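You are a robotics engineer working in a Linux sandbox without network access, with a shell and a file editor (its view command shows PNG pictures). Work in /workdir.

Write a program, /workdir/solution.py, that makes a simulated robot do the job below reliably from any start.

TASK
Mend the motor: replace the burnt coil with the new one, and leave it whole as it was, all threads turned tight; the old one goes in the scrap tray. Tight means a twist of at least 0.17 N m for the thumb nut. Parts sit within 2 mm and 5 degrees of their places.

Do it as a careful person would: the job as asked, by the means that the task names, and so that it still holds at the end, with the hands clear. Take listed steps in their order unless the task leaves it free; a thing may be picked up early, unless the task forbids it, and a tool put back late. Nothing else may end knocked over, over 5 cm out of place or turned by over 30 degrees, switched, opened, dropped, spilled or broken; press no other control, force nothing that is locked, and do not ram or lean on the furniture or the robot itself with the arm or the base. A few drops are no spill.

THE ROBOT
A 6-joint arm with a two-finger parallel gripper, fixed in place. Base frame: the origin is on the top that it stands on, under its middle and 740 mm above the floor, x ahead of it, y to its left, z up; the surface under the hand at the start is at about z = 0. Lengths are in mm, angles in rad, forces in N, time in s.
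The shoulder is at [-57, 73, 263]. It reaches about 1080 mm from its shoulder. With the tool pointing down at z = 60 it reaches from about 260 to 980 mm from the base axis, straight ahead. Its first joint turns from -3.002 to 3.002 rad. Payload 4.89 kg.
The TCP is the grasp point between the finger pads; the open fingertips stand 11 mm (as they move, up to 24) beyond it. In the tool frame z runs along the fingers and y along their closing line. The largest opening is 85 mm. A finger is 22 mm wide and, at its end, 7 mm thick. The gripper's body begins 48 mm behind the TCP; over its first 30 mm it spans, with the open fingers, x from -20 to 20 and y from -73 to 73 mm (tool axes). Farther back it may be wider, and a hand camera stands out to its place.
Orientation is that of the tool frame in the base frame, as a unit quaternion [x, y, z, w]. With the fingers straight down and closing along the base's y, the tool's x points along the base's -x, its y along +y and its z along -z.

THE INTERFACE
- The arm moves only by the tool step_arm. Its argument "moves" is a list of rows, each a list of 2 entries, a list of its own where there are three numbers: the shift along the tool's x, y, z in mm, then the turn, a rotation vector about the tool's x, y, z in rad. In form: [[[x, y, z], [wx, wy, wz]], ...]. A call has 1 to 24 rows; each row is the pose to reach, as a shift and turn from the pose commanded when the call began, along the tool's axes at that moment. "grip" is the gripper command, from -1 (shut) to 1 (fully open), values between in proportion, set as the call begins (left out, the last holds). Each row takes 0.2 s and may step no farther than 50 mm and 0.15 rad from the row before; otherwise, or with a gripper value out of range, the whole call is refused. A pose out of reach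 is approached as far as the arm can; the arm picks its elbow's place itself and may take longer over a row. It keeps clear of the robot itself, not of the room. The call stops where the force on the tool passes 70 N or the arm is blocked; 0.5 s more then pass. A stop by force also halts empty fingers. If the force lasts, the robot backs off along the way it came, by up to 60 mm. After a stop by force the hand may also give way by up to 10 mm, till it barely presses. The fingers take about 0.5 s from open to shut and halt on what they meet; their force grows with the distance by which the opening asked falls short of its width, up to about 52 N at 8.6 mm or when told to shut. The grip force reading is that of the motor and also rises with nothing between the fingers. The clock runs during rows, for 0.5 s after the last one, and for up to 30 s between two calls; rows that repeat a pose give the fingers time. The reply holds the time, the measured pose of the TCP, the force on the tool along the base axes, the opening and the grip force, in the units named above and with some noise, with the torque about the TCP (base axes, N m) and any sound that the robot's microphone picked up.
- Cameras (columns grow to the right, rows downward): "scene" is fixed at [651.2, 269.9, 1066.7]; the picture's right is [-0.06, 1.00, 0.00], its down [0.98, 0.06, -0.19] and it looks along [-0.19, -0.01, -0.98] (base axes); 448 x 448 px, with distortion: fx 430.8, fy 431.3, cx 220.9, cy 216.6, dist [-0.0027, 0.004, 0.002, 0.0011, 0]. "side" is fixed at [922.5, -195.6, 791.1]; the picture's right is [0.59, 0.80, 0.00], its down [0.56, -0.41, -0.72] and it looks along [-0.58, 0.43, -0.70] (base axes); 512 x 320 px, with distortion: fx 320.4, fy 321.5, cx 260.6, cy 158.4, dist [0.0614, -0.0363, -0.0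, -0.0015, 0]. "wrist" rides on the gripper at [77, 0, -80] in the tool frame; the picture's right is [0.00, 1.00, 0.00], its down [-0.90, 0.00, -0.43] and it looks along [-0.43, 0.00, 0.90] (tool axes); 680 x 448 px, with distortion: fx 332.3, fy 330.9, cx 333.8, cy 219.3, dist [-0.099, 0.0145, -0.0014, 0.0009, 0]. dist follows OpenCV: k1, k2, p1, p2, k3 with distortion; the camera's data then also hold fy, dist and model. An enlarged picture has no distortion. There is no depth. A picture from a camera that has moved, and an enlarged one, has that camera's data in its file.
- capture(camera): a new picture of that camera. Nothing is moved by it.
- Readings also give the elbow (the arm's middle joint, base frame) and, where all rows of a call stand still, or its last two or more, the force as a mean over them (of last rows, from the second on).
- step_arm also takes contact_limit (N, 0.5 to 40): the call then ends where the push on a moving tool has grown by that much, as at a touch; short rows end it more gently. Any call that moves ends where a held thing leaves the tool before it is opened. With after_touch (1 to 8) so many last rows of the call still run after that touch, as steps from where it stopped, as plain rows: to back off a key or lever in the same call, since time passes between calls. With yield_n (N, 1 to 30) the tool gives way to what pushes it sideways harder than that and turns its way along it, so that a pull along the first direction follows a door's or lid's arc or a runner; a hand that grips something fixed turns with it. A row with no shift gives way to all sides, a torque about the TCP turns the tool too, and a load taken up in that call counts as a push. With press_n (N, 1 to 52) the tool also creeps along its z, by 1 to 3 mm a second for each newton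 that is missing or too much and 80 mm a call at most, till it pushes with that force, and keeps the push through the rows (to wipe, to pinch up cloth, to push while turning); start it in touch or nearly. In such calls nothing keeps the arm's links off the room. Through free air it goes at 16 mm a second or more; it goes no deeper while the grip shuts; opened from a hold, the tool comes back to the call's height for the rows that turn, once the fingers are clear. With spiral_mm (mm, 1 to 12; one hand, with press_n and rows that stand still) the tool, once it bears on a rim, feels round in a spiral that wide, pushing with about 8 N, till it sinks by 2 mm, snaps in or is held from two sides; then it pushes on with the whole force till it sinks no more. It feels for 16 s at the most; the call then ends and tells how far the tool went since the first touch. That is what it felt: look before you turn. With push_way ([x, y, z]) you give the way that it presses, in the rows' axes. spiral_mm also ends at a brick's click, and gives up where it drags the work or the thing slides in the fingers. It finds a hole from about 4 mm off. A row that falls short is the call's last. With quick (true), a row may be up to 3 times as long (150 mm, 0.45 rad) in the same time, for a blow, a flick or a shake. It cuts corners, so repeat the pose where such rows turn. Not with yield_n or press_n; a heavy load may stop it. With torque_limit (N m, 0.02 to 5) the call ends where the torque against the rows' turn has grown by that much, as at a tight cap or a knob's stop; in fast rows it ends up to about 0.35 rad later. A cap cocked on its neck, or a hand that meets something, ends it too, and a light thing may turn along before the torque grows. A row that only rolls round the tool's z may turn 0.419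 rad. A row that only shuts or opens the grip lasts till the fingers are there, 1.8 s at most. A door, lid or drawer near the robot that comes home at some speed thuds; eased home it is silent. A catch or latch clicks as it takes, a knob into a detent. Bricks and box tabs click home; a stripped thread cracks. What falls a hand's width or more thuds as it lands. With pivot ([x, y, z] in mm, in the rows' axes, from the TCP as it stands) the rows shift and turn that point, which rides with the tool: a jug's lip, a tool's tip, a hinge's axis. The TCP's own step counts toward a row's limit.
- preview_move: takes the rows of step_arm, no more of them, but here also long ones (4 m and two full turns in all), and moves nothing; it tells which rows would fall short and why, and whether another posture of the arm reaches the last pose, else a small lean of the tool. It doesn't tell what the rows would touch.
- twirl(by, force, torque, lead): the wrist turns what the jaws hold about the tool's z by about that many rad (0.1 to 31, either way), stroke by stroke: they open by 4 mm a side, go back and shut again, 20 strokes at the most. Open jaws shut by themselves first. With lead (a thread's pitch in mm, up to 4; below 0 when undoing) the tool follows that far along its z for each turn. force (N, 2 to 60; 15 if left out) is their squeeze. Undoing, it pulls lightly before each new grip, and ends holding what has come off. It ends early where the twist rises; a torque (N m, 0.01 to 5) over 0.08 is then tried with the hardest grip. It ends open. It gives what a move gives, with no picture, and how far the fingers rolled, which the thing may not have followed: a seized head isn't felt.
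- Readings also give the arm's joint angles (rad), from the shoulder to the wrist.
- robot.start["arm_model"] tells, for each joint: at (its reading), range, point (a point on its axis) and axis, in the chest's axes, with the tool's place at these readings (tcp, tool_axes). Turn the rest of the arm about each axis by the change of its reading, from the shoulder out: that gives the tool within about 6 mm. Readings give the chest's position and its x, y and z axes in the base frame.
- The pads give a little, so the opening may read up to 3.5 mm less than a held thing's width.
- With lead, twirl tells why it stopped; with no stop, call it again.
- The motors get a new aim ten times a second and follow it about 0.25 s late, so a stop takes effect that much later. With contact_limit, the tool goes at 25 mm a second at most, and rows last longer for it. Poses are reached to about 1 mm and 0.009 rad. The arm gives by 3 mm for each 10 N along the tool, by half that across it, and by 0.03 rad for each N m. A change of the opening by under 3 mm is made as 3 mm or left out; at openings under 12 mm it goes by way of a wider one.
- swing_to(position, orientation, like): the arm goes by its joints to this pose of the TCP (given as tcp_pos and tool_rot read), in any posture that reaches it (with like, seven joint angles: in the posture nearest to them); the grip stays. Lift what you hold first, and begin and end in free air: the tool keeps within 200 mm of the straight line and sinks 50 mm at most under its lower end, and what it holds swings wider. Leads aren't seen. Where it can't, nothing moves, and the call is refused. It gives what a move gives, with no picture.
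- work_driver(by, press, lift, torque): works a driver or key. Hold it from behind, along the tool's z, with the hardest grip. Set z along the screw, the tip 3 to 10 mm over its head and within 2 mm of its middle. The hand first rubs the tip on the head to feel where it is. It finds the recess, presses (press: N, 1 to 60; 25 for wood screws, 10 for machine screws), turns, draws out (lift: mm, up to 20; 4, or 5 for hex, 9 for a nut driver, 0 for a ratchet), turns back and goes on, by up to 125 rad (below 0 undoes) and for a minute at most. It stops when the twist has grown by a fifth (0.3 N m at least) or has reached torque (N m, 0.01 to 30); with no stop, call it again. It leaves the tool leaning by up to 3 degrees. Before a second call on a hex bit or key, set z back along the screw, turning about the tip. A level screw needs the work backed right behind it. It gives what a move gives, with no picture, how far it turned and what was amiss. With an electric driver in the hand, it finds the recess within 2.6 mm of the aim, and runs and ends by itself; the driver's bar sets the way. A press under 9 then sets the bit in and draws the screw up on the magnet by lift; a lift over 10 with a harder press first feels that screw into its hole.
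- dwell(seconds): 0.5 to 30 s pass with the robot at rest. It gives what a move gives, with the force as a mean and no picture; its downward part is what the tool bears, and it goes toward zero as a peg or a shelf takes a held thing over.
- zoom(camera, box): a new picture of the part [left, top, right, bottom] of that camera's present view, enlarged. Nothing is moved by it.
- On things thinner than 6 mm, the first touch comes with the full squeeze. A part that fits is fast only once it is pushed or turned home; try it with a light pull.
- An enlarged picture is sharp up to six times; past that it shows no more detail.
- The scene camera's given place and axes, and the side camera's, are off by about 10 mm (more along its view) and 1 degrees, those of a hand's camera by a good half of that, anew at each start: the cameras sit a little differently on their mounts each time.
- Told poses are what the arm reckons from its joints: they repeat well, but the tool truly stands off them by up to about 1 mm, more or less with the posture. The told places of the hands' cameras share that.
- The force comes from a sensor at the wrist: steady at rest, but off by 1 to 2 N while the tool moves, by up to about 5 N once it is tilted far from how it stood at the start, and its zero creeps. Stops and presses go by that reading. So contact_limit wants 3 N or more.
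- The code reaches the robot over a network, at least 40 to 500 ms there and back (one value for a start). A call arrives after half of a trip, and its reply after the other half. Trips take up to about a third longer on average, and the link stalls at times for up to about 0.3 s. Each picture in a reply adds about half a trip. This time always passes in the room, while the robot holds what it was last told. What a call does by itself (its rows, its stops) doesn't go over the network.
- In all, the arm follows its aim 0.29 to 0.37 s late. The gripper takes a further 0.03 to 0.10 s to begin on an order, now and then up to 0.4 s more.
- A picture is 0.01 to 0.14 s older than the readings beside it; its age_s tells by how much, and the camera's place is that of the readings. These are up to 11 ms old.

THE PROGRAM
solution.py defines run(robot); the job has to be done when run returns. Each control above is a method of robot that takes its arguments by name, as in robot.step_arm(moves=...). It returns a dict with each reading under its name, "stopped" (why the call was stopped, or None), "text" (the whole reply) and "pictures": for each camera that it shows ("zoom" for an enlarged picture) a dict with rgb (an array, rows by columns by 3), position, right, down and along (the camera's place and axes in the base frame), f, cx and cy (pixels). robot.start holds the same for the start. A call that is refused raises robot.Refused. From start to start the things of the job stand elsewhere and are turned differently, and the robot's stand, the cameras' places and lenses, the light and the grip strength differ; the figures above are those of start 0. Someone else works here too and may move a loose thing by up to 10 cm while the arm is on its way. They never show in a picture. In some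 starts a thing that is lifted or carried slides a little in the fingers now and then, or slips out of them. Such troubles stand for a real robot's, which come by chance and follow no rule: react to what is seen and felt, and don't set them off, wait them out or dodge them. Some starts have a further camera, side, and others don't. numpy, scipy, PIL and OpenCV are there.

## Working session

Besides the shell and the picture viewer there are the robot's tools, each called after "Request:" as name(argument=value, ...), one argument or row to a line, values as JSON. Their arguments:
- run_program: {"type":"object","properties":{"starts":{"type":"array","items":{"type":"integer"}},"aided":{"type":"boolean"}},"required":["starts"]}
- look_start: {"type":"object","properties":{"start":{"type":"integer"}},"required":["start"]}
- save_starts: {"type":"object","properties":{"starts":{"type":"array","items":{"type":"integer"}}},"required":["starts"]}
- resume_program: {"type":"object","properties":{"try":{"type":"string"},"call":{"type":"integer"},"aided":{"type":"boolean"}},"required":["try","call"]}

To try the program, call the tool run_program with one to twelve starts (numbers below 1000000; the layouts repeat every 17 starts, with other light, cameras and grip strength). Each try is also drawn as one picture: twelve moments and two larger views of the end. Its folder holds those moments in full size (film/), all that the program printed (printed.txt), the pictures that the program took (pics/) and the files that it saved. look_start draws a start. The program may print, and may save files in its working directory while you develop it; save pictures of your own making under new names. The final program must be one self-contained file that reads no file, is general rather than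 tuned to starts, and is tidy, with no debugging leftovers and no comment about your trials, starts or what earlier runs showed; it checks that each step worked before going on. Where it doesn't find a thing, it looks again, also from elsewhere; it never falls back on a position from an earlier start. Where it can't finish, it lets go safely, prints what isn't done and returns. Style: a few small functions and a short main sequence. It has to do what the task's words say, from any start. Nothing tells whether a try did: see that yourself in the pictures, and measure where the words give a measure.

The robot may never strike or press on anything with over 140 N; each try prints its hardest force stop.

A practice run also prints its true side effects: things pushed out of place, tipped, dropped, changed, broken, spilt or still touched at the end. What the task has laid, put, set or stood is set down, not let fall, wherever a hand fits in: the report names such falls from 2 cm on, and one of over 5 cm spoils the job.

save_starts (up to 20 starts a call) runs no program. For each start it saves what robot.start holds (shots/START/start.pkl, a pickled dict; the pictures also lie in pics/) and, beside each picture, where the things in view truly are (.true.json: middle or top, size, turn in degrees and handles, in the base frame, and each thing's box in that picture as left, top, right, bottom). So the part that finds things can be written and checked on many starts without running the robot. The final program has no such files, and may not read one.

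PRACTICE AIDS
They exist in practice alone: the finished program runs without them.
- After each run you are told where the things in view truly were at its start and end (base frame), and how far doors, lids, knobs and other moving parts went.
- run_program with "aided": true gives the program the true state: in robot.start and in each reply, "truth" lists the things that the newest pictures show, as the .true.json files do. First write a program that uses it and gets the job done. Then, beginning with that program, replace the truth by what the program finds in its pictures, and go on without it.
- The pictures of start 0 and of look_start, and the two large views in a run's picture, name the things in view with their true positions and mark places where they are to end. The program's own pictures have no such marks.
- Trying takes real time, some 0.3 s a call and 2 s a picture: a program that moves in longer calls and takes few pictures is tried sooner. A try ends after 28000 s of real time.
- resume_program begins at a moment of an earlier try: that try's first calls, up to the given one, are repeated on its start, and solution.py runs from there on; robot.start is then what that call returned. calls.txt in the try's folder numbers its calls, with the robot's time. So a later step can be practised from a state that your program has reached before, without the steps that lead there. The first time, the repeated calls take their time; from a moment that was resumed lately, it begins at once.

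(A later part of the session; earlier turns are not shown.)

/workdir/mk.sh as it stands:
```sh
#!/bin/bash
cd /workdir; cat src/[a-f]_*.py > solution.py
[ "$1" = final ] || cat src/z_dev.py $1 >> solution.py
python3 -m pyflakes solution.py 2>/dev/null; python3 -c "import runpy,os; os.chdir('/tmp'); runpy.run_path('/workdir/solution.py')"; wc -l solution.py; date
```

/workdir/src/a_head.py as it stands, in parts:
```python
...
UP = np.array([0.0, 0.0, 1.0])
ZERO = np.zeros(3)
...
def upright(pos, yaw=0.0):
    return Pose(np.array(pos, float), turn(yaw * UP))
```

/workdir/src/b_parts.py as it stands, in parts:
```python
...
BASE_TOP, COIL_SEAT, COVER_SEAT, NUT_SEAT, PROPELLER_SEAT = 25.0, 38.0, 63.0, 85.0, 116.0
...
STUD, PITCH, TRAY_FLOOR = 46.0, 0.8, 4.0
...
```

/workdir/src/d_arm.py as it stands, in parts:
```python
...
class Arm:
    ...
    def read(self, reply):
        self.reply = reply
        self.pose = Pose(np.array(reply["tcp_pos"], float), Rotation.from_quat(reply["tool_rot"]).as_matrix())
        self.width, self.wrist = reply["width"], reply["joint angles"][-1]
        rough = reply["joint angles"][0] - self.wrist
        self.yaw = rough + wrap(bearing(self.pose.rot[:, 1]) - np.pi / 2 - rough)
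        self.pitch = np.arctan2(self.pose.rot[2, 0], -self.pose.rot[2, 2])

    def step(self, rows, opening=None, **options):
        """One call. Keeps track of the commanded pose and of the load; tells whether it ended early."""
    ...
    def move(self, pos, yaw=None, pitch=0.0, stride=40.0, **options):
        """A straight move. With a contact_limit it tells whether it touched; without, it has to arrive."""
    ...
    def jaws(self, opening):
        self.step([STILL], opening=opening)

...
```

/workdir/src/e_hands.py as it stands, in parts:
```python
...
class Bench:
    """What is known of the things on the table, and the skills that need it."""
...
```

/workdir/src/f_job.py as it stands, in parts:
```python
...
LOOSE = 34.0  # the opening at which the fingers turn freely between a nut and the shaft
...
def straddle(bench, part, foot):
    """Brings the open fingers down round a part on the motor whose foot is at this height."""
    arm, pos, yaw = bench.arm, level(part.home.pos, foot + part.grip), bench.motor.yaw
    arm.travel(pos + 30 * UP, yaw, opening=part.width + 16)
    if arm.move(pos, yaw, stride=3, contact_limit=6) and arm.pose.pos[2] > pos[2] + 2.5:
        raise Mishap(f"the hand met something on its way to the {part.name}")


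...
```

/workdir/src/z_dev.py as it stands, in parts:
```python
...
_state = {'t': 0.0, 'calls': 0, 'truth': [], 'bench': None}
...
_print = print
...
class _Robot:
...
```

```bash
cd /workdir && awk '$1>=1050' runs/022_start0/log.txt | cut -c1-220 | head -22; echo ....; awk '$1>=738 && $1<=830' runs/022_start0/log.txt | cut -c1-200 | head -70
```

```text
1050.9 #570    step 2 {} [299.9, 201.0, 183.7] j6 0.264 F [-0.2, -0.2, -1.2] Tz -0.01 w 33.6  
1050.9 #571  hold propeller seen (array([ 0.48,  0.56, 42.09]), array([0.22, 0.08, 0.  ])) sc 0.90 model [-0.4  -0.05 42.8 ] world [300.39 201.03 140.9 ] tilt 0.1 yaw -29.5 TRUE [298.0, 215.0, 159.0] tilt 0 yaw 1.0 z [14
1052.7 #572    step 2 {} [299.8, 201.3, 181.5] j6 0.264 F [-0.8, 0.2, -0.8] Tz -0.01 w 33.6  
1054.0 #573    step 2 {'contact_limit': 8} [299.9, 201.0, 182.2] j6 0.264 F [-0.9, 0.3, -0.8] Tz -0.02 w 33.6  
1058.5 #574    step 18 {'contact_limit': 6} [300.5, 200.2, 160.0] j6 0.262 F [-0.7, -1.2, 0.7] Tz -0.02 w 33.6 stopped in row 18: the force on the tool changed by as much as was ask 
1059.8 #575    step 1 {'grip': 0.18} [300.5, 200.2, 159.9] j6 0.262 F [-0.9, -0.5, -0.1] Tz -0.03 w 50.0  
1061.1 #576    step 2 {} [300.1, 200.3, 187.4] j6 0.262 F [-0.4, 0.1, -0.5] Tz -0.06 w 50.0  
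1062.7 #577    step 1 {'grip': -1.0} [300.1, 200.4, 187.4] j6 0.262 F [-0.4, -0.1, -0.3] Tz -0.06 w 0.0  
1065.3 #578    step 11 {'contact_limit': 4} [300.7, 200.4, 177.0] j6 0.262 F [-0.3, -0.1, 0.3] Tz -0.03 w 0.0 stopped in row 9: the force on the tool changed by as much as was aske 
1067.8 #579    step 8 {'press_n': 25} [300.7, 200.2, 175.6] j6 0.262 F [-4.3, -2.5, 25.5] Tz -0.02 w 0.0  ['heard: snap']
1069.1 #580    step 2 {} [300.3, 200.2, 182.1] j6 0.262 F [-0.3, 0.5, -0.3] Tz -0.05 w 0.0  
1069.1 #580 PRINT Trouble: the arm was stopped on its way.
1070.6 #581    step 1 {'grip': -0.06} [300.3, 200.2, 182.2] j6 0.262 F [-0.4, 0.7, -0.1] Tz -0.05 w 40.0  
1072.7 #582    step 6 {} [300.0, 200.0, 222.1] j6 0.262 F [-0.6, -0.1, -0.2] Tz -0.04 w 40.0  
1075.0 #583    step 7 {'grip': 1.0} [384.6, 58.9, 339.9] j6 -0.239 F [-0.5, 0.2, -0.3] Tz -0.04 w 85.2  
1077.8 #585    step 7 {'grip': 1.0} [300.9, 260.8, 332.1] j6 0.438 F [-0.1, -0.6, -0.2] Tz -0.02 w 85.2  
1079.8 #587    step 3 {'grip': 1.0} [313.8, 208.6, 282.1] j6 0.265 F [0.1, 0.2, -0.2] Tz -0.02 w 85.2  
1079.8 #588   sight propeller [586, 588] [300.08 200.33 116.98] tilt 0.1 yaw -29.5 0.98; [250.09 288.66 162.09] tilt 155.9 yaw -29.7 0.11
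1079.8 #588  examine propeller [300.08 200.33 116.98] tilt 0.1 yaw -29.5 TRUE [299.0, 214.0, 134.0] tilt 0 yaw 1.0 z [116.0, 152.0]
1079.8 #589  grasp propeller [300.13 200.34 159.48] [-0.22  0.07]
1082.6 #590    step 3 {'grip': 0.18} [300.3, 200.4, 204.5] j6 0.251 F [-0.1, 0.3, -0.5] Tz -0.02 w 50.0  
1087.4 #592    step 17 {'contact_limit': 5} [300.6, 200.6, 160.0] j6 0.251 F [0.4, 0.2, 0.3] Tz -0.01 w 50.0  
....
 738.3 #368    step 6 {} [346.0, 201.4, 116.0] j6 0.005 F [-0.2, -0.4, 0.9] Tz 0.0 w 34.0  
 738.3 #368 STEP tighten_nuts
 739.8 #369    step 3 {} [346.1, 201.2, 185.4] j6 0.007 F [0.0, -0.7, 0.2] Tz -0.03 w 34.0  
 741.5 #370    step 4 {'grip': -0.06} [254.1, 201.4, 184.8] j6 0.307 F [0.5, 0.1, 0.0] Tz -0.01 w 40.0  
 742.9 #371    step 2 {'grip': -0.06} [253.9, 200.6, 145.0] j6 0.304 F [-0.7, -0.9, 0.5] Tz -0.01 w 40.0  
 746.0 #372    step 11 {'contact_limit': 6} [253.9, 201.1, 115.4] j6 0.305 F [-0.2, -0.8, 0.4] Tz -0.01 w 40.0  
 747.2 #373    step 1 {'grip': -0.2} [253.9, 201.1, 115.4] j6 0.305 F [-0.3, -0.9, 0.3] Tz 0.0 w 34.0  
 749.8 #374    step 8 {} [254.0, 201.2, 115.2] j6 -2.796 F [0.2, -0.6, 0.3] Tz -0.02 w 34.0  
 751.1 #375    step 1 {'grip': -1.0} [254.2, 200.1, 115.1] j6 -2.796 F [-0.2, -4.9, 0.3] Tz 0.01 w 24.8  
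 756.6 #376    step 23 {'torque_limit': 0.08} [254.2, 200.0, 114.8] j6 -0.504 F [-0.7, -5.0, 1.2] Tz 0.01 w 24.4  
 762.1 #377    step 23 {'torque_limit': 0.08} [254.1, 200.1, 114.3] j6 1.798 F [0.1, -4.4, 0.9] Tz 0.02 w 24.4  
 763.8 #378    step 1 {'grip': -0.2} [254.1, 200.1, 114.2] j6 1.798 F [-0.2, -0.5, 0.4] Tz -0.01 w 34.4  
 767.2 #379    step 12 {} [253.9, 201.2, 114.2] j6 -2.796 F [-0.2, -0.8, -0.2] Tz -0.02 w 34.4  
 768.5 #380    step 1 {'grip': -1.0} [254.0, 200.4, 114.1] j6 -2.796 F [0.0, -4.7, 0.4] Tz -0.02 w 24.8  
 771.5 #381    step 23 {'torque_limit': 0.08} [254.1, 200.4, 114.0] j6 -2.073 F [0.9, -1.1, -0.3] Tz -0.09 w 24.8 stopped in row 9: the torque grew by the amount asked; the commanded p 
 772.8 #382    step 2 {} [254.1, 200.4, 114.0] j6 -2.046 F [0.8, 0.3, 0.0] Tz -0.05 w 24.8  
 774.1 #383    step 2 {} [254.1, 200.4, 114.0] j6 -2.021 F [-1.5, -0.4, 0.7] Tz 0.03 w 24.8  
 775.4 #384    step 2 {} [254.1, 200.4, 114.0] j6 -1.988 F [0.8, -0.5, 0.1] Tz 0.03 w 24.8  
 776.7 #385    step 2 {} [254.1, 200.4, 114.0] j6 -1.962 F [-1.7, -1.5, 1.9] Tz 0.03 w 24.8  
 778.0 #386    step 2 {} [254.0, 200.4, 114.0] j6 -1.925 F [-1.3, -0.7, 3.4] Tz -0.03 w 24.8  
 779.4 #387    step 2 {} [254.0, 200.4, 114.0] j6 -1.902 F [1.2, -0.6, -0.2] Tz 0.03 w 24.8  
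 780.7 #388    step 2 {} [254.0, 200.4, 113.9] j6 -1.866 F [0.7, -0.2, -0.2] Tz 0.02 w 24.8  
 782.1 #389    step 2 {} [254.0, 200.4, 113.9] j6 -1.841 F [-0.8, -0.8, 2.8] Tz 0.04 w 24.8  
 783.4 #390    step 2 {} [254.1, 200.4, 113.9] j6 -1.812 F [-0.8, -0.4, 2.4] Tz 0.06 w 24.8  
 784.7 #391    step 2 {} [254.1, 200.4, 113.9] j6 -1.78 F [0.8, -0.4, 0.0] Tz 0.02 w 24.8  
 786.0 #392    step 2 {} [254.1, 200.4, 113.9] j6 -1.747 F [0.7, -1.0, 0.7] Tz 0.07 w 24.8  
 787.3 #393    step 2 {} [254.1, 200.4, 113.9] j6 -1.723 F [1.1, 0.2, 0.1] Tz 0.07 w 24.8  
 788.6 #394    step 2 {} [254.1, 200.4, 113.8] j6 -1.689 F [-0.9, -1.8, 1.8] Tz 0.1 w 24.8  
 789.9 #395    step 1 {'grip': -0.2} [254.1, 200.4, 113.8] j6 -1.689 F [-0.9, -0.6, 0.1] Tz -0.01 w 33.6  
 791.8 #396    step 5 {} [254.0, 200.3, 113.8] j6 0.0 F [-0.5, -0.1, -0.3] Tz -0.01 w 33.6  
 791.8 #396  tighten 0.1 turned 5.7
 793.3 #397    step 3 {} [253.7, 200.3, 185.4] j6 -0.002 F [-0.1, -0.6, 0.3] Tz -0.02 w 33.6  
 795.0 #398    step 4 {'grip': -0.06} [347.0, 200.0, 184.7] j6 0.223 F [-0.3, -0.8, -0.1] Tz -0.02 w 39.6  
 796.3 #399    step 2 {'grip': -0.06} [345.8, 200.1, 145.2] j6 0.222 F [-0.8, -0.4, -0.1] Tz 0.0 w 39.6  
 799.5 #400    step 11 {'contact_limit': 6} [346.2, 200.7, 115.4] j6 0.223 F [-0.2, -0.4, 0.4] Tz -0.01 w 39.6  
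 800.8 #401    step 1 {'grip': -0.2} [346.2, 200.7, 115.4] j6 0.223 F [-0.3, -0.5, 0.5] Tz -0.01 w 33.6  
 803.4 #402    step 8 {} [346.2, 200.8, 115.1] j6 -2.8 F [-0.2, -1.0, 0.0] Tz -0.03 w 33.6  
 804.7 #403    step 1 {'grip': -1.0} [346.2, 200.0, 115.0] j6 -2.801 F [-0.6, -3.9, 0.7] Tz -0.01 w 24.8  
 808.9 #404    step 23 {'torque_limit': 0.08} [346.1, 199.9, 114.9] j6 -1.923 F [-0.7, 0.1, 1.0] Tz -0.05 w 24.8 stopped in row 10: the torque grew by the amount asked; the commanded  
 810.2 #405    step 2 {} [346.1, 199.9, 114.9] j6 -1.897 F [-0.6, -0.1, 0.4] Tz 0.03 w 24.8  
 811.5 #406    step 2 {} [346.1, 199.9, 114.9] j6 -1.866 F [-0.7, -0.4, 0.6] Tz 0.02 w 24.8  
 812.8 #407    step 2 {} [346.1, 199.9, 114.9] j6 -1.838 F [-1.3, -0.7, 0.3] Tz 0.03 w 24.8  
 814.1 #408    step 2 {} [346.1, 199.9, 114.9] j6 -1.803 F [-1.0, -0.3, 0.3] Tz 0.03 w 24.8  
 815.5 #409    step 2 {} [346.1, 199.9, 114.9] j6 -1.777 F [-0.3, -0.6, 0.8] Tz 0.03 w 24.8  
 816.9 #410    step 2 {} [346.1, 199.9, 114.9] j6 -1.742 F [-0.6, -0.4, 0.7] Tz 0.02 w 24.8  
 818.3 #411    step 2 {} [346.1, 199.9, 114.9] j6 -1.717 F [-0.1, -0.3, -0.4] Tz 0.01 w 24.8  
 819.6 #412    step 2 {} [346.1, 199.9, 114.9] j6 -1.684 F [-0.5, -0.3, 0.3] Tz 0.01 w 24.8  
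 821.0 #413    step 2 {} [346.1, 199.9, 114.9] j6 -1.656 F [-0.5, 0.1, 0.6] Tz 0.01 w 24.8  
 822.3 #414    step 2 {} [346.1, 199.9, 114.9] j6 -1.625 F [-0.6, -0.3, 0.3] Tz 0.02 w 24.8  
 823.6 #415    step 2 {} [346.1, 199.9, 114.9] j6 -1.597 F [-0.3, -0.4, 0.0] Tz 0.02 w 24.8  
 824.9 #416    step 2 {} [346.1, 199.9, 114.9] j6 -1.564 F [-0.7, -0.4, 0.1] Tz 0.02 w 24.8  
 826.3 #417    step 2 {} [346.1, 199.9, 114.9] j6 -1.534 F [-0.2, 0.2, 0.1] Tz 0.01 w 24.8  
 827.6 #418    step 2 {} [346.1, 199.9, 114.9] j6 -1.503 F [-0.8, -0.2, 0.9] Tz 0.02 w 24.8  
 829.0 #419    step 2 {} [346.1, 199.9, 114.9] j6 -1.477 F [-0.7, -1.1, 0.5] Tz 0.01 w 24.8  
```

```bash
cd /workdir && for s in 1 3 4; do echo == $s; grep -B4 -A1 'PRINT Trouble' runs/022_start$s/log.txt | cut -c1-250; done
```

```text
== 1
 399.9 #188   sight scrap tray [188] [761.16 156.72   1.9 ] tilt 0.0 yaw 13.1 0.40; [811.36 168.53   2.01] tilt 0.0 yaw 13.3 0.38; [417.35 177.97   0.21] tilt 0.0 yaw 90.8 0.18
 403.0 #189    step 7 {'grip': 1.0} [499.6, -100.5, 400.0] j6 -2.1 F [0.4, 0.2, -0.1] Tz 0.01 w 85.1  
 403.0 #190   sight scrap tray [190] [ 240.52 -263.3    -0.02] tilt 0.0 yaw 90.1 0.72; [794.7  172.09   0.36] tilt 0.0 yaw 13.3 0.61; [ 888.46 -248.05   -0.05] tilt 0.0 yaw 0.1 0.61
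 406.7 #191    step 11 {'grip': 1.0} [215.9, -297.7, 239.5] j6 -3.061 F [0.6, 0.2, 0.4] Tz -0.01 w 85.1  
 406.7 #191 PRINT Trouble: the arm was stopped on its way.
 407.8 #192    step 1 {'grip': 1.0} [215.9, -297.7, 239.2] j6 -3.06 F [0.9, 0.2, 0.6] Tz 0.0 w 85.1  
--
 460.7 #222  examine burnt coil [774.11 156.72   7.26] tilt 28.9 yaw 0.4 TRUE [782.0, 162.0, 24.0] tilt 0 yaw 4.0 z [4.0, 44.0]
 460.7 #223  grasp burnt coil [795.67 171.71  54.9 ] [34.81 28.87]
 465.2 #224    step 8 {'grip': 0.51} [813.3, 184.4, 184.7] j6 -0.417 F [1.0, -0.5, 0.8] Tz -0.01 w 64.4  
 467.0 #225    step 4 {'grip': 0.51} [813.8, 184.1, 94.3] j6 -0.422 F [1.4, -0.1, 0.5] Tz -0.01 w 64.4  
 467.0 #226 PRINT Trouble: the burnt coil has been moved.
 467.0 #226 STEP tidy_up
 468.8 #227    step 1 {'grip': 0.75} [813.7, 184.1, 94.4] j6 -0.422 F [1.0, -0.3, 0.9] Tz 0.0 w 74.5  
 470.9 #228    step 6 {} [829.8, 195.3, 129.2] j6 -0.414 F [0.7, -0.5, 0.3] Tz -0.04 w 74.5  
 472.2 #229    step 3 {} [828.3, 195.1, 165.8] j6 -0.415 F [1.2, 0.1, 0.1] Tz -0.03 w 74.5  
 472.2 #229 PRINT Trouble: the arm was stopped on its way.
 473.5 #230    step 1 {'grip': 0.99} [828.1, 195.0, 165.7] j6 -0.415 F [1.0, -0.1, 0.1] Tz -0.02 w 84.4  
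 474.6 #231    step 6 {} [828.0, 194.8, 168.9] j6 -0.415 F [1.8, 0.3, -0.1] Tz -0.02 w 84.4  
 474.6 #231 PRINT Trouble: the arm was stopped on its way.
 474.6 #231 PRINT Not done: scrapping the burnt coil; fitting the new coil; fitting the cover; fitting a thumb nut; fitting a thumb nut; tightening the thumb nuts; fitting the propeller.
== 3
 377.9 #192    step 14 {'grip': 0.51} [528.3, 122.0, 184.8] j6 -0.024 F [-0.3, 0.0, 0.2] Tz 0.02 w 64.3  
 379.5 #193    step 4 {'grip': 0.51} [528.4, 122.8, 99.3] j6 -0.024 F [-0.4, 0.2, 0.1] Tz 0.0 w 64.3  
 383.7 #195    step 16 {'contact_limit': 5} [528.2, 122.7, 54.7] j6 -0.024 F [-0.1, 0.0, 0.7] Tz 0.0 w 64.3  
 385.3 #196    step 1 {'grip': -1.0} [528.2, 122.7, 54.7] j6 -0.024 F [-0.1, 0.3, 0.7] Tz 0.0 w 0.0  
 385.3 #196 PRINT Trouble: the fingers missed the new coil.
 386.7 #197    step 1 {'grip': -0.06} [528.2, 122.7, 54.7] j6 -0.024 F [-0.2, 0.3, 0.5] Tz 0.0 w 40.0  
--
 459.0 #240    step 3 {'grip': 1.0} [350.3, 260.9, 234.8] j6 0.384 F [-0.6, -0.5, 0.3] Tz -0.01 w 85.1  
 460.6 #242    step 3 {'grip': 1.0} [350.7, 200.4, 185.0] j6 0.215 F [-0.2, 0.3, 0.8] Tz 0.01 w 85.1  
 460.6 #243   sight new coil [241, 243] [349.64 201.39  77.85] tilt 179.6 yaw 5.3 0.66; [365.99 183.59  77.27] tilt 96.4 yaw 7.1 0.24
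 460.6 #243  examine new coil [349.64 201.39  77.85] tilt 179.6 yaw 5.3 TRUE [350.0, 200.0, 58.0] tilt 0 yaw -176.0 z [38.0, 78.0]
 460.6 #243 PRINT Trouble: the new coil does not sit in its place.
 460.6 #243 STEP tidy_up
== 4
 252.6 #123    step 2 {} [446.1, 250.0, 120.5] j6 -2.796 F [-0.8, -0.1, -0.2] Tz 0.0 w 23.1  
 253.6 #124    step 1 {'grip': -1.0} [446.1, 250.0, 120.5] j6 -2.796 F [-0.7, -0.2, -0.2] Tz 0.0 w 23.1  
 253.6 #125  hold thumb nut seen (array([-0.23, -0.32, 31.04]), array([-0.08, -0.11, -0.32])) sc 0.96 model [ 0.06 -0.04 30.3 ] world [446.1  249.92  90.2 ] tilt 0.0 yaw 0.0 TRUE [360.0, 375.0, 8.0] tilt 0 yaw -106.0 z [0.0, 16.0] | [446.0, 250.0, 98
 255.3 #126    step 4 {} [445.2, 250.2, 123.8] j6 -2.796 F [5.7, 2.3, -29.3] Tz -0.02 w 23.1  
 255.3 #126 PRINT Trouble: the arm was stopped on its way.
 256.5 #127    step 10 {} [445.6, 250.0, 151.2] j6 -2.801 F [-0.8, -0.5, -0.5] Tz -0.01 w 0.0 stopped in row 4: the held thing left the tool; the commanded pose is  
 256.5 #127 PRINT Trouble: the thumb nut slipped out of the fingers.
 256.5 #127 STEP tidy_up
```

```bash
cd /workdir && awk '$1>=232 && $1<=257' runs/022_start4/log.txt | cut -c1-200 ; echo; awk '$1>=236 && $1<=256' runs/021*/log.txt | cut -c1-200; echo;  awk '$1>=829 && $1<=1026' runs/022_start0/log.txt | grep -v 'step 2 {} ' | cut -c1-170 | head -50
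```

```text
 234.9 #115    step 15 {} [445.7, 250.0, 119.1] j6 2.803 F [-0.5, -0.5, -0.1] Tz -0.02 w 34.0  
 236.1 #116    step 1 {'grip': -1.0} [445.8, 249.9, 119.9] j6 2.801 F [0.0, -0.6, 1.2] Tz 0.01 w 24.0  
 239.7 #117    step 14 {'torque_limit': 0.6} [445.9, 250.4, 120.6] j6 -2.8 F [-1.0, -0.9, -0.5] Tz -0.01 w 23.1  
 240.8 #118    step 1 {'grip': -0.2} [445.9, 250.4, 120.6] j6 -2.801 F [-0.9, -0.4, -0.5] Tz -0.01 w 34.0  
 244.6 #119    step 15 {} [445.9, 250.4, 120.2] j6 2.803 F [-1.0, -0.5, -0.2] Tz -0.01 w 34.0  
 245.7 #120    step 1 {'grip': -1.0} [446.0, 250.2, 120.2] j6 2.801 F [-0.6, -0.4, -0.2] Tz -0.02 w 24.0  
 249.3 #121    step 14 {'torque_limit': 0.6} [446.1, 250.3, 120.2] j6 -2.798 F [-0.6, -0.7, -0.2] Tz 0.01 w 24.0  
 251.4 #122    step 7 {'contact_limit': 5} [446.2, 250.3, 125.5] j6 -2.796 F [-0.3, 0.1, -0.6] Tz 0.0 w 24.0  
 252.6 #123    step 2 {} [446.1, 250.0, 120.5] j6 -2.796 F [-0.8, -0.1, -0.2] Tz 0.0 w 23.1  
 253.6 #124    step 1 {'grip': -1.0} [446.1, 250.0, 120.5] j6 -2.796 F [-0.7, -0.2, -0.2] Tz 0.0 w 23.1  
 253.6 #125  hold thumb nut seen (array([-0.23, -0.32, 31.04]), array([-0.08, -0.11, -0.32])) sc 0.96 model [ 0.06 -0.04 30.3 ] world [446.1  249.92  90.2 ] tilt 0.0 yaw 0.0 TRUE [360.0, 375.0, 8.0] t
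 255.3 #126    step 4 {} [445.2, 250.2, 123.8] j6 -2.796 F [5.7, 2.3, -29.3] Tz -0.02 w 23.1  
 255.3 #126 PRINT Trouble: the arm was stopped on its way.
 256.5 #127    step 10 {} [445.6, 250.0, 151.2] j6 -2.801 F [-0.8, -0.5, -0.5] Tz -0.01 w 0.0 stopped in row 4: the held thing left the tool; the commanded pose is  
 256.5 #127 PRINT Trouble: the thumb nut slipped out of the fingers.
 256.5 #127 STEP tidy_up

 238.8 #119    step 14 {} [446.4, 199.7, 120.2] j6 2.8 F [0.1, -0.8, 0.8] Tz 0.0 w 34.1  
 239.9 #120    step 1 {'grip': -1.0} [446.2, 199.8, 120.3] j6 2.8 F [0.3, -0.7, 0.8] Tz 0.0 w 23.2  
 243.4 #121    step 14 {'torque_limit': 0.6} [446.7, 200.0, 120.3] j6 -2.803 F [0.2, -0.9, 1.1] Tz -0.01 w 23.2  
 245.4 #122    step 7 {'contact_limit': 5} [446.7, 199.9, 125.7] j6 -2.801 F [-0.9, -0.8, -0.5] Tz -0.01 w 23.2  
 246.5 #123    step 2 {} [446.4, 199.8, 120.5] j6 -2.801 F [-1.5, -0.3, 0.2] Tz -0.01 w 23.2  
 247.4 #124    step 1 {'grip': -1.0} [446.4, 199.8, 120.5] j6 -2.801 F [-2.0, -0.9, 0.6] Tz 0.0 w 23.2  
 247.4 #125  hold thumb nut seen (array([ 0.18,  0.1 , 30.88]), array([ 0.03, -0.02, -0.76])) sc 0.92 model [ 0.06 -0.02 30.3 ] world [446.39 199.76  90.2 ] tilt 0.0 yaw 0.0 TRUE [440.0, 325.0, 8.0] t
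 249.1 #126    step 4 {} [447.0, 199.9, 135.1] j6 -2.801 F [0.0, -1.0, 0.0] Tz 0.0 w 23.2  
 250.3 #128    step 2 {} [447.2, 199.9, 173.6] j6 -2.8 F [0.3, -0.9, 0.3] Tz -0.01 w 0.0 stopped in row 2: the held thing left the tool; the commanded pose is  
 250.3 #128 PRINT Trouble: the thumb nut slipped out of the fingers.
 251.6 #129    step 1 {'grip': -0.06} [447.3, 199.9, 173.5] j6 -2.8 F [0.0, -0.7, 0.3] Tz -0.01 w 40.0  
 253.5 #130    step 6 {} [446.8, 200.1, 213.3] j6 -2.8 F [-0.2, -1.2, 0.1] Tz -0.01 w 40.0  

 886.9 #463    step 1 {'grip': -0.2} [346.1, 199.9, 114.7] j6 -0.187 F [-0.7, -0.5, -0.1] Tz -0.02 w 33.6  
 888.0 #464    step 1 {} [346.1, 199.9, 114.6] j6 -0.002 F [-0.5, -0.8, 0.2] Tz -0.03 w 33.6  
 888.0 #464  tighten 0.1 turned 2.61
 889.6 #465    step 3 {} [345.8, 200.1, 185.3] j6 0.003 F [0.0, -0.2, 0.3] Tz -0.04 w 33.6  
 891.3 #466    step 4 {'grip': -0.06} [253.9, 201.1, 184.7] j6 0.318 F [0.5, -0.7, 0.0] Tz -0.02 w 40.8  
 892.6 #467    step 2 {'grip': -0.06} [254.0, 201.2, 145.0] j6 0.311 F [-0.2, -0.6, 0.0] Tz 0.0 w 40.8  
 895.7 #468    step 11 {'contact_limit': 6} [254.1, 201.1, 115.1] j6 0.311 F [0.1, -0.6, -0.6] Tz -0.01 w 40.8  
 897.0 #469    step 1 {'grip': -0.2} [254.1, 201.1, 115.1] j6 0.311 F [-0.1, -0.5, -0.5] Tz -0.01 w 33.6  
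 899.5 #470    step 8 {} [254.0, 201.2, 114.8] j6 -2.806 F [-0.4, -0.7, -0.1] Tz -0.01 w 33.6  
 900.8 #471    step 1 {'grip': -1.0} [254.0, 200.4, 114.8] j6 -2.808 F [-0.9, -5.5, 0.5] Tz 0.07 w 23.2  
 901.9 #472    step 23 {'torque_limit': 0.08} [254.1, 200.4, 114.8] j6 -2.793 F [0.5, 0.4, 0.7] Tz -0.32 w 23.2 stopped in row 2: the torque grew by the amount asked; the
 908.7 #477    step 1 {'grip': -0.2} [254.1, 200.4, 114.7] j6 -2.686 F [-0.3, -0.3, -0.1] Tz -0.02 w 34.0  
 911.0 #478    step 7 {} [254.1, 200.3, 114.6] j6 0.002 F [-0.3, -0.8, 0.7] Tz -0.02 w 34.4  
 911.0 #478  tighten 0.3 turned 0.11
 912.5 #479    step 3 {} [253.7, 200.0, 185.1] j6 -0.005 F [0.0, -0.5, 0.1] Tz -0.03 w 34.4  
 914.2 #480    step 4 {'grip': -0.06} [346.3, 200.8, 185.5] j6 0.218 F [-0.6, -0.4, 0.4] Tz -0.03 w 40.4  
 915.5 #481    step 2 {'grip': -0.06} [346.0, 200.5, 145.0] j6 0.218 F [-0.2, -0.5, 0.6] Tz 0.0 w 40.4  
 918.6 #482    step 11 {'contact_limit': 6} [346.2, 200.7, 115.4] j6 0.218 F [-0.2, 0.0, 0.8] Tz -0.01 w 40.4  
 920.0 #483    step 1 {'grip': -0.2} [346.2, 200.8, 115.5] j6 0.218 F [0.1, 0.0, 0.7] Tz -0.01 w 34.0  
 922.5 #484    step 8 {} [346.2, 200.9, 115.2] j6 -2.801 F [-0.7, -0.5, -0.2] Tz -0.01 w 34.4  
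 923.9 #485    step 1 {'grip': -1.0} [346.1, 200.1, 115.0] j6 -2.805 F [-1.6, -3.9, 0.7] Tz 0.12 w 23.6  
 927.9 #486    step 23 {'torque_limit': 0.08} [346.1, 200.2, 114.9] j6 -1.969 F [0.1, 0.1, 0.1] Tz -0.13 w 23.2 stopped in row 10: the torque grew by the amount asked; th
 974.2 #521    step 1 {'grip': -0.2} [346.4, 200.3, 114.7] j6 -0.953 F [0.3, 0.1, 0.5] Tz -0.01 w 34.0  
 975.7 #522    step 3 {} [346.4, 200.3, 114.6] j6 -0.003 F [-0.4, -0.3, 0.2] Tz -0.02 w 34.0  
 975.7 #522  tighten 0.3 turned 1.84
 977.2 #523    step 3 {} [345.6, 200.1, 185.7] j6 -0.003 F [-0.5, -0.6, 0.2] Tz -0.05 w 34.0  
 979.0 #524    step 4 {'grip': -0.06} [253.6, 200.6, 185.2] j6 0.305 F [0.3, -0.6, -0.9] Tz -0.02 w 40.0  
 980.3 #525    step 2 {'grip': -0.06} [253.9, 200.8, 145.2] j6 0.305 F [-0.3, -0.5, -0.2] Tz -0.01 w 40.0  
 983.4 #526    step 11 {'contact_limit': 6} [253.7, 200.7, 115.9] j6 0.305 F [-0.2, -0.9, 0.6] Tz 0.01 w 40.0  
 984.7 #527    step 1 {'grip': -0.2} [253.7, 200.7, 115.9] j6 0.305 F [-0.2, -0.9, 0.8] Tz 0.0 w 34.0  
 987.2 #528    step 8 {} [253.6, 200.8, 115.5] j6 -2.805 F [0.3, 0.0, 0.7] Tz -0.02 w 34.0  
 988.5 #529    step 1 {'grip': -1.0} [253.9, 200.3, 115.5] j6 -2.798 F [0.0, -3.1, 1.8] Tz -0.12 w 23.6  
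 989.8 #530    step 23 {'torque_limit': 0.08} [254.1, 200.3, 115.5] j6 -2.756 F [-0.2, -0.1, -0.1] Tz -0.46 w 23.2 stopped in row 3: the torque grew by the amount asked; 
 992.3 #532    step 1 {'grip': -0.2} [254.0, 200.3, 115.5] j6 -2.737 F [-0.8, -0.4, 0.0] Tz -0.02 w 34.0  
 994.7 #533    step 7 {} [253.9, 200.2, 115.3] j6 -0.007 F [-0.1, -0.8, -0.1] Tz -0.02 w 34.0  
 994.7 #533  tighten 0.3 turned 0.06
 996.2 #534    step 3 {} [253.4, 199.9, 185.1] j6 -0.009 F [-0.3, -1.3, -0.1] Tz -0.02 w 34.0  
 997.9 #535    step 4 {'grip': -0.06} [346.6, 201.3, 184.8] j6 0.211 F [-0.1, -0.2, -0.4] Tz -0.03 w 40.0  
 999.2 #536    step 2 {'grip': -0.06} [346.2, 201.0, 144.8] j6 0.211 F [0.6, -0.6, 0.1] Tz -0.01 w 40.0  
1002.3 #537    step 11 {'contact_limit': 6} [346.4, 201.2, 115.4] j6 0.22 F [-0.3, 0.1, 0.2] Tz 0.01 w 40.0  
1003.6 #538    step 1 {'grip': -0.2} [346.4, 201.2, 115.4] j6 0.22 F [-0.2, 0.0, 0.3] Tz 0.01 w 34.0  
1006.1 #539    step 8 {} [346.3, 201.3, 115.1] j6 -2.8 F [-0.5, -0.1, 0.7] Tz -0.02 w 34.0  
1007.5 #540    step 1 {'grip': -1.0} [346.0, 200.1, 115.3] j6 -2.796 F [-0.9, -5.2, 1.3] Tz -0.22 w 24.8  
1008.6 #541    step 23 {'torque_limit': 0.08} [346.2, 200.0, 115.3] j6 -2.782 F [-0.2, -0.9, 1.8] Tz -0.29 w 24.4 stopped in row 2: the torque grew by the amount asked; t
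1023.0 #552    step 1 {'grip': -0.2} [346.1, 200.1, 115.2] j6 -2.485 F [-0.2, 0.5, -0.3] Tz -0.02 w 34.0  
1025.4 #553    step 7 {} [346.0, 200.0, 115.1] j6 -0.002 F [-0.4, 0.3, -0.1] Tz -0.03 w 34.0  
1025.4 #553  tighten 0.3 turned 0.31
1025.4 #553 STEP fit_propeller
```

```bash
cd /workdir && awk '$1>=802 && $1<=1026 && $3=="step" && $4==2 && $5=="{}" {print $1,$6,$10,$16}' runs/022_start0/log.txt | tr -d '[,' | awk '{printf "%s:%s/%s ", substr($2,1,1),$3,$4}'; echo; grep -A12 'STEP scrap' runs/022_start1/log.txt | cut -c1-260
```

```text
3:-1.897/0.03 3:-1.866/0.02 3:-1.838/0.03 3:-1.803/0.03 3:-1.777/0.03 3:-1.742/0.02 3:-1.717/0.01 3:-1.684/0.01 3:-1.656/0.01 3:-1.625/0.02 3:-1.597/0.02 3:-1.564/0.02 3:-1.534/0.01 3:-1.503/0.02 3:-1.477/0.01 3:-1.442/0.02 3:-1.417/0.03 3:-1.384/0.03 3:-1.356/0.02 3:-1.328/0.01 3:-1.292/0.03 3:-1.265/0.03 3:-1.232/0.03 3:-1.208/0.03 3:-1.175/0.03 3:-1.145/0.04 3:-1.115/0.03 3:-1.087/0.03 3:-1.054/0.03 3:-1.026/0.03 3:-0.997/0.04 3:-0.965/0.05 3:-0.935/0.05 3:-0.904/0.05 3:-0.88/0.04 3:-0.843/0.03 3:-0.819/0.04 3:-0.784/0.04 3:-0.759/0.04 3:-0.724/0.03 3:-0.696/0.04 3:-0.665/0.05 3:-0.641/0.04 3:-0.606/0.04 3:-0.576/0.05 3:-0.546/0.04 3:-0.518/0.04 3:-0.487/0.05 3:-0.457/0.04 3:-0.426/0.05 3:-0.4/-0.02 3:-0.365/0.05 3:-0.34/0.04 3:-0.305/0.06 3:-0.281/0.05 3:-0.244/-0.03 3:-0.22/0.04 3:-0.187/0.08 2:-2.782/0.14 2:-2.752/0.22 2:-2.723/0.26 2:-2.697/0.29 3:-1.953/0.05 3:-1.925/0.1 3:-1.894/0.14 3:-1.862/0.09 3:-1.834/0.15 3:-1.801/0.15 3:-1.777/0.12 3:-1.742/0.11 3:-1.716/0.12 3:-1.684/0.12 3:-1.651/0.15 3:-1.623/0.1 3:-1.592/0.13 3:-1.567/0.18 3:-1.532/0.11 3:-1.501/0.13 3:-1.473/0.16 3:-1.44/0.16 3:-1.414/0.17 3:-1.381/0.12 3:-1.351/0.19 3:-1.325/0.16 3:-1.295/0.12 3:-1.264/0.08 3:-1.232/0.26 3:-1.201/0.07 3:-1.173/0.03 3:-1.141/0.0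 3:-1.11/0.23 3:-1.082/0.23 3:-1.051/0.14 3:-1.021/0.27 3:-0.99/0.26 3:-0.963/0.32 2:-2.745/0.28 3:-2.756/-0.21 3:-2.726/-0.08 3:-2.691/-0.2 3:-2.669/0.03 3:-2.641/0.14 3:-2.611/0.22 3:-2.583/0.24 3:-2.553/0.25 3:-2.524/0.26 3:-2.494/0.32 
 331.2 #152 STEP scrap_old_coil
 332.9 #153    step 4 {} [610.8, 6.4, 185.3] j6 -0.237 F [0.7, -0.4, -0.1] Tz -0.01 w 40.1  
 336.6 #154    step 14 {'grip': 1.0} [500.1, 120.6, 399.5] j6 -1.604 F [0.5, -0.4, 0.7] Tz 0.0 w 85.1  
 336.6 #155   sight scrap tray [155] [785.95 162.45  -0.1 ] tilt 0.0 yaw 13.2 0.78; [450.76 211.63   0.02] tilt 0.0 yaw -0.3 0.20
 339.9 #156    step 9 {'grip': 1.0} [725.1, 162.8, 234.1] j6 -1.531 F [0.6, -0.2, 0.3] Tz 0.0 w 85.1  
 341.8 #158    step 3 {'grip': 1.0} [785.0, 163.4, 184.8] j6 -1.532 F [0.7, -0.4, 0.5] Tz 0.01 w 85.1  
 341.8 #159   sight scrap tray [157, 159] [782.1  161.37  -0.78] tilt 0.0 yaw 13.2 0.96
 341.8 #159  examine scrap tray [782.06 161.18  -0.  ] tilt 0.0 yaw 13.2 TRUE [782.0, 161.0, 13.0] tilt 0 yaw 13.0 z [0.0, 25.0]
 346.0 #160    step 14 {'grip': 0.51} [399.2, 199.7, 184.9] j6 0.18 F [1.4, -0.2, 0.5] Tz 0.0 w 64.4  
 347.6 #161    step 3 {'grip': 0.51} [399.4, 199.5, 122.5] j6 0.178 F [0.8, -0.2, 0.6] Tz 0.0 w 64.4  
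 350.9 #162    step 12 {'contact_limit': 6} [400.1, 199.4, 92.2] j6 0.188 F [0.2, -0.6, 1.4] Tz -0.01 w 64.4  
 352.9 #163    step 1 {'grip': -1.0} [399.9, 199.5, 92.3] j6 0.188 F [0.2, -0.2, 1.5] Tz 0.01 w 48.1  
 352.9 #164  hold burnt coil seen (array([-0.86,  0.1 , 54.92]), array([ 0.04, -1.43,  0.46])) sc 0.52 model [-0.08  0.07 54.3 ] world [400.09 199.46  38.  ] tilt 0.0 yaw -0.1 TRUE [400.0, 199.0, 58.0] tilt 0 yaw 0.0 z [38.0, 78.0]
```

```bash
cd /workdir; grep -n -E '73[5-9]\.' runs/022_start0/calls.txt | cut -c1-160; head -3 runs/022_start0/calls.txt | cut -c1-200; awk '$1>=545 && $1<=633' runs/022_start0/log.txt | cut -c1-210; ls dev
```

```text
367:367 736.2 s step_arm
368:368 738.3 s step_arm
369:369 739.8 s step_arm
1 3.6 s step_arm
2 4.0 s capture
3 6.6 s step_arm
 545.2 #276    step 5 {} [335.7, 328.0, 174.0] j6 0.965 F [0.7, -0.5, -0.2] Tz 0.02 w 24.8  
 547.1 #277    step 5 {} [254.0, 200.6, 173.4] j6 0.3 F [-0.4, 0.2, 0.8] Tz 0.0 w 24.8  
 548.5 #278    step 2 {} [253.8, 200.6, 135.6] j6 0.3 F [-0.2, -0.1, 0.2] Tz 0.02 w 24.8  
 548.5 #279  hold thumb nut seen (array([ 2.  ,  0.69, 30.61]), array([ 0.36, 16.22, -0.75])) sc 0.84 model [-0.38  0.1  30.51] world [254.18 200.76 105.09] tilt 0.7 yaw 25.0 TRUE [253.0, 201.0, 114.0] tilt 17 
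 548.5 #279 PRINT The thumb nut has slid in the fingers.
 550.2 #280    step 2 {} [252.1, 200.7, 133.9] j6 0.332 F [0.1, -0.2, 0.1] Tz 0.01 w 24.8  
 551.6 #281    step 2 {'contact_limit': 8} [252.3, 200.7, 134.8] j6 0.332 F [0.5, 0.1, 0.3] Tz 0.0 w 24.8  
 553.7 #282    step 12 {'contact_limit': 6} [252.4, 200.8, 129.5] j6 0.332 F [0.4, -0.2, 1.0] Tz 0.01 w 24.8 stopped in row 7: the force on the tool changed by as much as was aske 
 558.6 #283    step 3 {'press_n': 6, 'spiral_mm': 3} [254.8, 199.9, 119.5] j6 0.342 F [0.5, -0.9, 0.8] Tz -0.02 w 23.2 stopped in row 3: it sank and bears again, or is held from two sides;  ['stopped in row 3: 
 559.9 #284    step 2 {'contact_limit': 6} [254.7, 199.8, 119.5] j6 0.34 F [-0.6, -1.3, 3.4] Tz -0.41 w 23.2  
 562.2 #285    step 7 {} [251.4, 199.0, 118.3] j6 2.779 F [-9.8, -4.0, 4.4] Tz 0.02 w 23.6  
 564.0 #286    step 1 {'grip': -0.2} [251.4, 199.0, 118.3] j6 2.779 F [0.6, -0.1, 0.8] Tz 0.0 w 34.4  
 565.3 #287    step 2 {} [254.6, 200.9, 119.7] j6 2.758 F [-0.1, -0.2, 0.3] Tz -0.01 w 34.4  
 566.4 #288    step 1 {'grip': -0.2} [254.6, 200.9, 119.8] j6 2.758 F [-0.1, -0.3, 0.3] Tz -0.01 w 34.4  
 570.1 #289    step 14 {} [254.5, 201.2, 119.4] j6 -2.805 F [-0.4, -0.9, 0.0] Tz 0.0 w 34.4  
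 571.4 #290    step 1 {'grip': -1.0} [254.9, 200.1, 119.5] j6 -2.803 F [-0.3, -4.3, 1.2] Tz -0.03 w 23.2  
 575.2 #291    step 14 {'torque_limit': 0.15} [254.8, 200.5, 118.5] j6 2.801 F [-0.4, -4.6, 0.3] Tz 0.02 w 23.2  
 577.0 #292    step 7 {'contact_limit': 5} [254.7, 200.5, 118.5] j6 2.808 F [-0.9, -0.8, 0.3] Tz 0.01 w 23.2 stopped in row 5: the force on the tool changed by as much as was aske 
 578.3 #293    step 2 {} [254.8, 200.5, 118.5] j6 2.798 F [0.7, -4.1, 0.4] Tz -0.02 w 23.2  
 579.6 #294    step 1 {'grip': -0.2} [254.7, 201.0, 119.2] j6 2.791 F [0.1, -0.4, 0.0] Tz 0.01 w 34.0  
 583.3 #295    step 14 {} [254.7, 201.3, 119.5] j6 -2.787 F [-0.1, -0.2, 0.1] Tz -0.01 w 34.0  
 585.0 #296    step 1 {'grip': -1.0} [255.0, 199.9, 119.5] j6 -2.786 F [0.7, -4.8, -0.1] Tz -0.01 w 23.2  
 588.7 #297    step 13 {'torque_limit': 0.15} [254.3, 200.8, 118.6] j6 2.19 F [-0.4, -4.8, 1.7] Tz 0.02 w 23.2  
 590.4 #298    step 1 {'grip': -0.2} [254.3, 200.7, 118.6] j6 2.194 F [-0.4, -0.4, 0.8] Tz 0.0 w 34.0  
 593.9 #299    step 13 {} [254.7, 201.8, 118.2] j6 -2.801 F [-0.3, -0.3, 0.2] Tz -0.01 w 34.0  
 595.2 #300    step 1 {'grip': -1.0} [254.8, 199.9, 118.5] j6 -2.8 F [0.3, -7.3, 1.5] Tz -0.02 w 24.8  
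 598.7 #301    step 13 {'torque_limit': 0.15} [254.3, 200.4, 117.7] j6 2.185 F [-2.5, -4.6, 1.1] Tz 0.03 w 24.8  
 600.4 #302    step 1 {'grip': -0.2} [254.2, 200.4, 117.7] j6 2.185 F [0.1, -0.3, 0.2] Tz 0.0 w 34.4  
 604.0 #303    step 13 {} [254.4, 201.8, 118.0] j6 -2.801 F [0.0, 0.1, 0.3] Tz 0.01 w 34.4  
 605.2 #304    step 1 {'grip': -1.0} [254.4, 200.1, 118.1] j6 -2.801 F [-0.6, -6.5, 0.5] Tz 0.0 w 24.8  
 608.8 #305    step 13 {'torque_limit': 0.15} [254.1, 200.0, 117.3] j6 2.187 F [-3.0, -4.4, 2.0] Tz 0.02 w 24.4  
 610.5 #306    step 1 {'grip': -0.2} [254.1, 199.9, 117.2] j6 2.189 F [0.2, -0.1, 0.6] Tz 0.0 w 34.4  
 614.1 #307    step 13 {} [255.0, 201.5, 117.1] j6 -2.794 F [0.4, -0.5, 0.0] Tz -0.01 w 34.4  
 615.4 #308    step 1 {'grip': -1.0} [255.5, 199.9, 117.0] j6 -2.794 F [1.2, -6.1, 1.2] Tz 0.0 w 23.2  
 618.9 #309    step 13 {'torque_limit': 0.15} [254.5, 201.0, 116.4] j6 2.192 F [-2.7, -1.1, 0.6] Tz 0.02 w 23.2  
 620.2 #310    step 1 {'grip': -0.2} [254.5, 201.0, 116.3] j6 2.194 F [0.0, -0.1, 0.3] Tz -0.01 w 34.0  
 623.9 #311    step 13 {} [254.6, 201.3, 116.7] j6 -2.808 F [-0.5, -0.2, 0.6] Tz -0.03 w 34.0  
 625.2 #312    step 1 {'grip': -1.0} [254.6, 199.8, 116.6] j6 -2.808 F [0.3, -5.6, 0.9] Tz -0.02 w 24.8  
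 628.7 #313    step 13 {'torque_limit': 0.15} [254.1, 200.3, 116.1] j6 2.178 F [-1.8, -4.5, 1.5] Tz 0.02 w 24.8  
 630.5 #314    step 1 {'grip': -0.2} [254.1, 200.3, 116.0] j6 2.18 F [0.4, -0.4, 0.7] Tz 0.0 w 34.4  
 632.6 #315    step 6 {} [254.9, 201.4, 116.2] j6 0.005 F [-0.2, -0.8, 0.7] Tz -0.01 w 34.4  
 632.6 #315 STEP fit_nut thumb nut
arm.py
base.py
cal.pkl
cal.py
data.py
ex1.py
ex10.py
ex11.py
ex12.py
ex13.py
ex14.py
ex15.py
ex2.py
ex3.py
ex4.py
ex5.py
ex6.py
ex7.py
ex8.py
ex9.py
geo.py
mont.py
rep.py
t1.py
vis0.py
```

```bash
cd /workdir && cat > dev/x1.py <<'EOF'

def run(robot):
    r=_Robot(robot); b=Bench(r); arm=b.arm
    b.motor=upright((300.1,200.0,0))
    for n,x in zip(b.nuts,(-STUD,STUD)): n.home=b.motor@upright((x,0,NUT_SEAT))
    for k,tq in enumerate((0.07,0.07,0.3,0.3,0.3,0.3,0.3,0.3)):
        n=b.nuts[k%2]; straddle(b,n,NUT_SEAT); t0=_state['t']
        rep=r.twirl(by=9,lead=0.8,torque=tq,force=25); arm.read(rep); arm.aim=arm.pose
        _print(k,tq,round(rep['t']-t0,1),rep['tcp_pos'],rep['joint angles'][-1],rep['width'],rep['stopped'],[l for l in rep['text'].split('\n') if not l.startswith(('t:','tcp','tool_rot','ft_','width','gripper','joint','elbow','chest'))])
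        arm.move(arm.aim.pos+10*UP,0.0)
    for n in b.nuts:
        straddle(b,n,NUT_SEAT); arm.jaws(0); out=[]
        for k in range(22):
            arm.step([(ZERO,-0.02*UP),(ZERO,-0.04*UP)]); out.append('%.2f/%.2f'%(arm.wrist,arm.reply['ft_torque'][2]))
        _print(' '.join(out)); arm.jaws(LOOSE)
EOF
./mk.sh dev/x1.py
```

```text
1159 solution.py
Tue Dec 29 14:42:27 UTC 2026
```

Request:
resume_program(
  try="022_start0",
  call=368,
  aided=true,
)

```text
start 0: the program ran to its end; ended at 1029 s after 104 calls; force stops 0; side effects: none; picture: runs/023_start0/film.png
truly, at the start (base frame, mm): new coil middle [461.0, 218.0, 20.0], turned 20.0 degrees; motor cover middle [300.0, 200.0, 81.0], turned 0.0 degrees; thumb nut middle [254.0, 200.0, 93.0], turned 0.0 degrees; thumb nut middle [346.0, 200.0, 93.0], turned 0.0 degrees; fan propeller middle [299.0, 214.0, 134.0], turned 0.0 degrees; burnt coil middle [300.0, 200.0, 58.0], turned 0.0 degrees; motor scrap top [699.0, 188.0, 4.0], turned -34.0 degrees; fan motor leaflet middle [252.0, 496.0, 133.0], turned -10.0 degrees
truly, at the end (base frame, mm): motor rotor middle [300.0, 200.0, 86.0], turned 1.0 degrees; new coil middle [300.0, 200.0, 58.0], turned 16.0 degrees; motor cover middle [300.0, 200.0, 81.0], turned 0.0 degrees; thumb nut middle [254.0, 200.0, 93.0], turned 165.0 degrees; thumb nut middle [346.0, 200.0, 93.0], turned -108.0 degrees; fan propeller middle [384.0, 35.0, 18.0], turned 0.0 degrees; burnt coil middle [699.0, 189.0, 24.0], turned 1.0 degrees; motor scrap top [699.0, 188.0, 4.0], turned -34.0 degrees; rotor stand middle [490.0, 310.0, 8.0], turned 0.0 degrees; fan motor leaflet middle [252.0, 496.0, 133.0], turned -10.0 degrees; scrap tray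 middle [699.0, 188.0, 13.0], turned -34.0 degrees; pivot block middle [160.0, -120.0, 15.0], turned -14.0 degrees; washer rest middle [660.0, -40.0, 7.0], turned -9.0 degrees
0 0.07 28.2 [254.0, 200.0, 114.8] 1.587 36.0 the twist at the wrist rose to the torque asked for ['mean force: [-0.06, -0.32, 0.35]', 'fingers rolled: 4.433', 'strokes: 4', 'stopped: the twist at the wrist rose to the torque asked for']
1 0.07 26.2 [345.9, 200.0, 114.9] -0.3 36.4 the twist at the wrist rose to the torque asked for ['mean force: [-0.48, -0.73, -0.44]', 'fingers rolled: 2.461', 'strokes: 4', 'stopped: the twist at the wrist rose to the torque asked for']
2 0.3 12.3 [254.1, 200.2, 115.0] 0.37 36.4 the twist at the wrist rose to the torque asked for ['mean force: [-0.77, -0.44, 0.64]', 'fingers rolled: 0.0', 'strokes: 2', 'stopped: the twist at the wrist rose to the torque asked for']
3 0.3 18.6 [346.2, 200.1, 115.2] 1.787 36.0 the twist at the wrist rose to the torque asked for ['mean force: [-0.61, -0.4, 0.1]', 'fingers rolled: 1.902', 'strokes: 3', 'stopped: the twist at the wrist rose to the torque asked for']
4 0.3 11.5 [253.8, 200.0, 115.1] 0.293 35.2 the twist at the wrist rose to the torque asked for ['mean force: [-0.23, 0.4, -0.01]', 'fingers rolled: 0.0', 'strokes: 2', 'stopped: the twist at the wrist rose to the torque asked for']
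5 0.3 11.8 [346.3, 200.0, 115.0] 0.225 35.2 the twist at the wrist rose to the torque asked for ['mean force: [-0.02, 0.05, 0.08]', 'fingers rolled: 0.0', 'strokes: 2', 'stopped: the twist at the wrist rose to the torque asked for']
6 0.3 11.8 [253.9, 200.0, 115.1] 0.305 35.2 the twist at the wrist rose to the torque asked for ['mean force: [-0.43, -0.26, 0.71]', 'fingers rolled: 0.0', 'strokes: 2', 'stopped: the twist at the wrist rose to the torque asked for']
7 0.3 12.3 [346.4, 200.1, 115.7] 0.297 35.2 the twist at the wrist rose to the torque asked for ['mean force: [-0.36, -0.15, 0.15]', 'fingers rolled: 0.0', 'strokes: 2', 'stopped: the twist at the wrist rose to the torque asked for']
0.27/-0.35 0.24/-0.51 0.20/-0.80 0.16/-0.52 0.12/-0.59 0.07/-0.47 0.04/-0.60 -0.01/-0.46 -0.05/-0.41 -0.09/-0.49 -0.13/-0.38 -0.17/-0.42 -0.21/-0.36 -0.25/-0.21 -0.29/-0.20 -0.33/-0.14 -0.37/-0.17 -0.41/-0.08 -0.46/-0.04 -0.50/0.08 -0.54/0.13 -0.58/0.06
0.19/-0.25 0.14/-0.38 0.10/-0.33 0.07/-0.37 0.02/-0.30 -0.02/-0.28 -0.06/-0.25 -0.10/-0.20 -0.14/-0.19 -0.18/-0.23 -0.22/-0.27 -0.26/-0.25 -0.30/-0.11 -0.35/-0.22 -0.39/-0.21 -0.42/-0.17 -0.47/-0.14 -0.50/-0.21 -0.54/-0.13 -0.58/-0.20 -0.62/-0.13 -0.66/-0.10
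```

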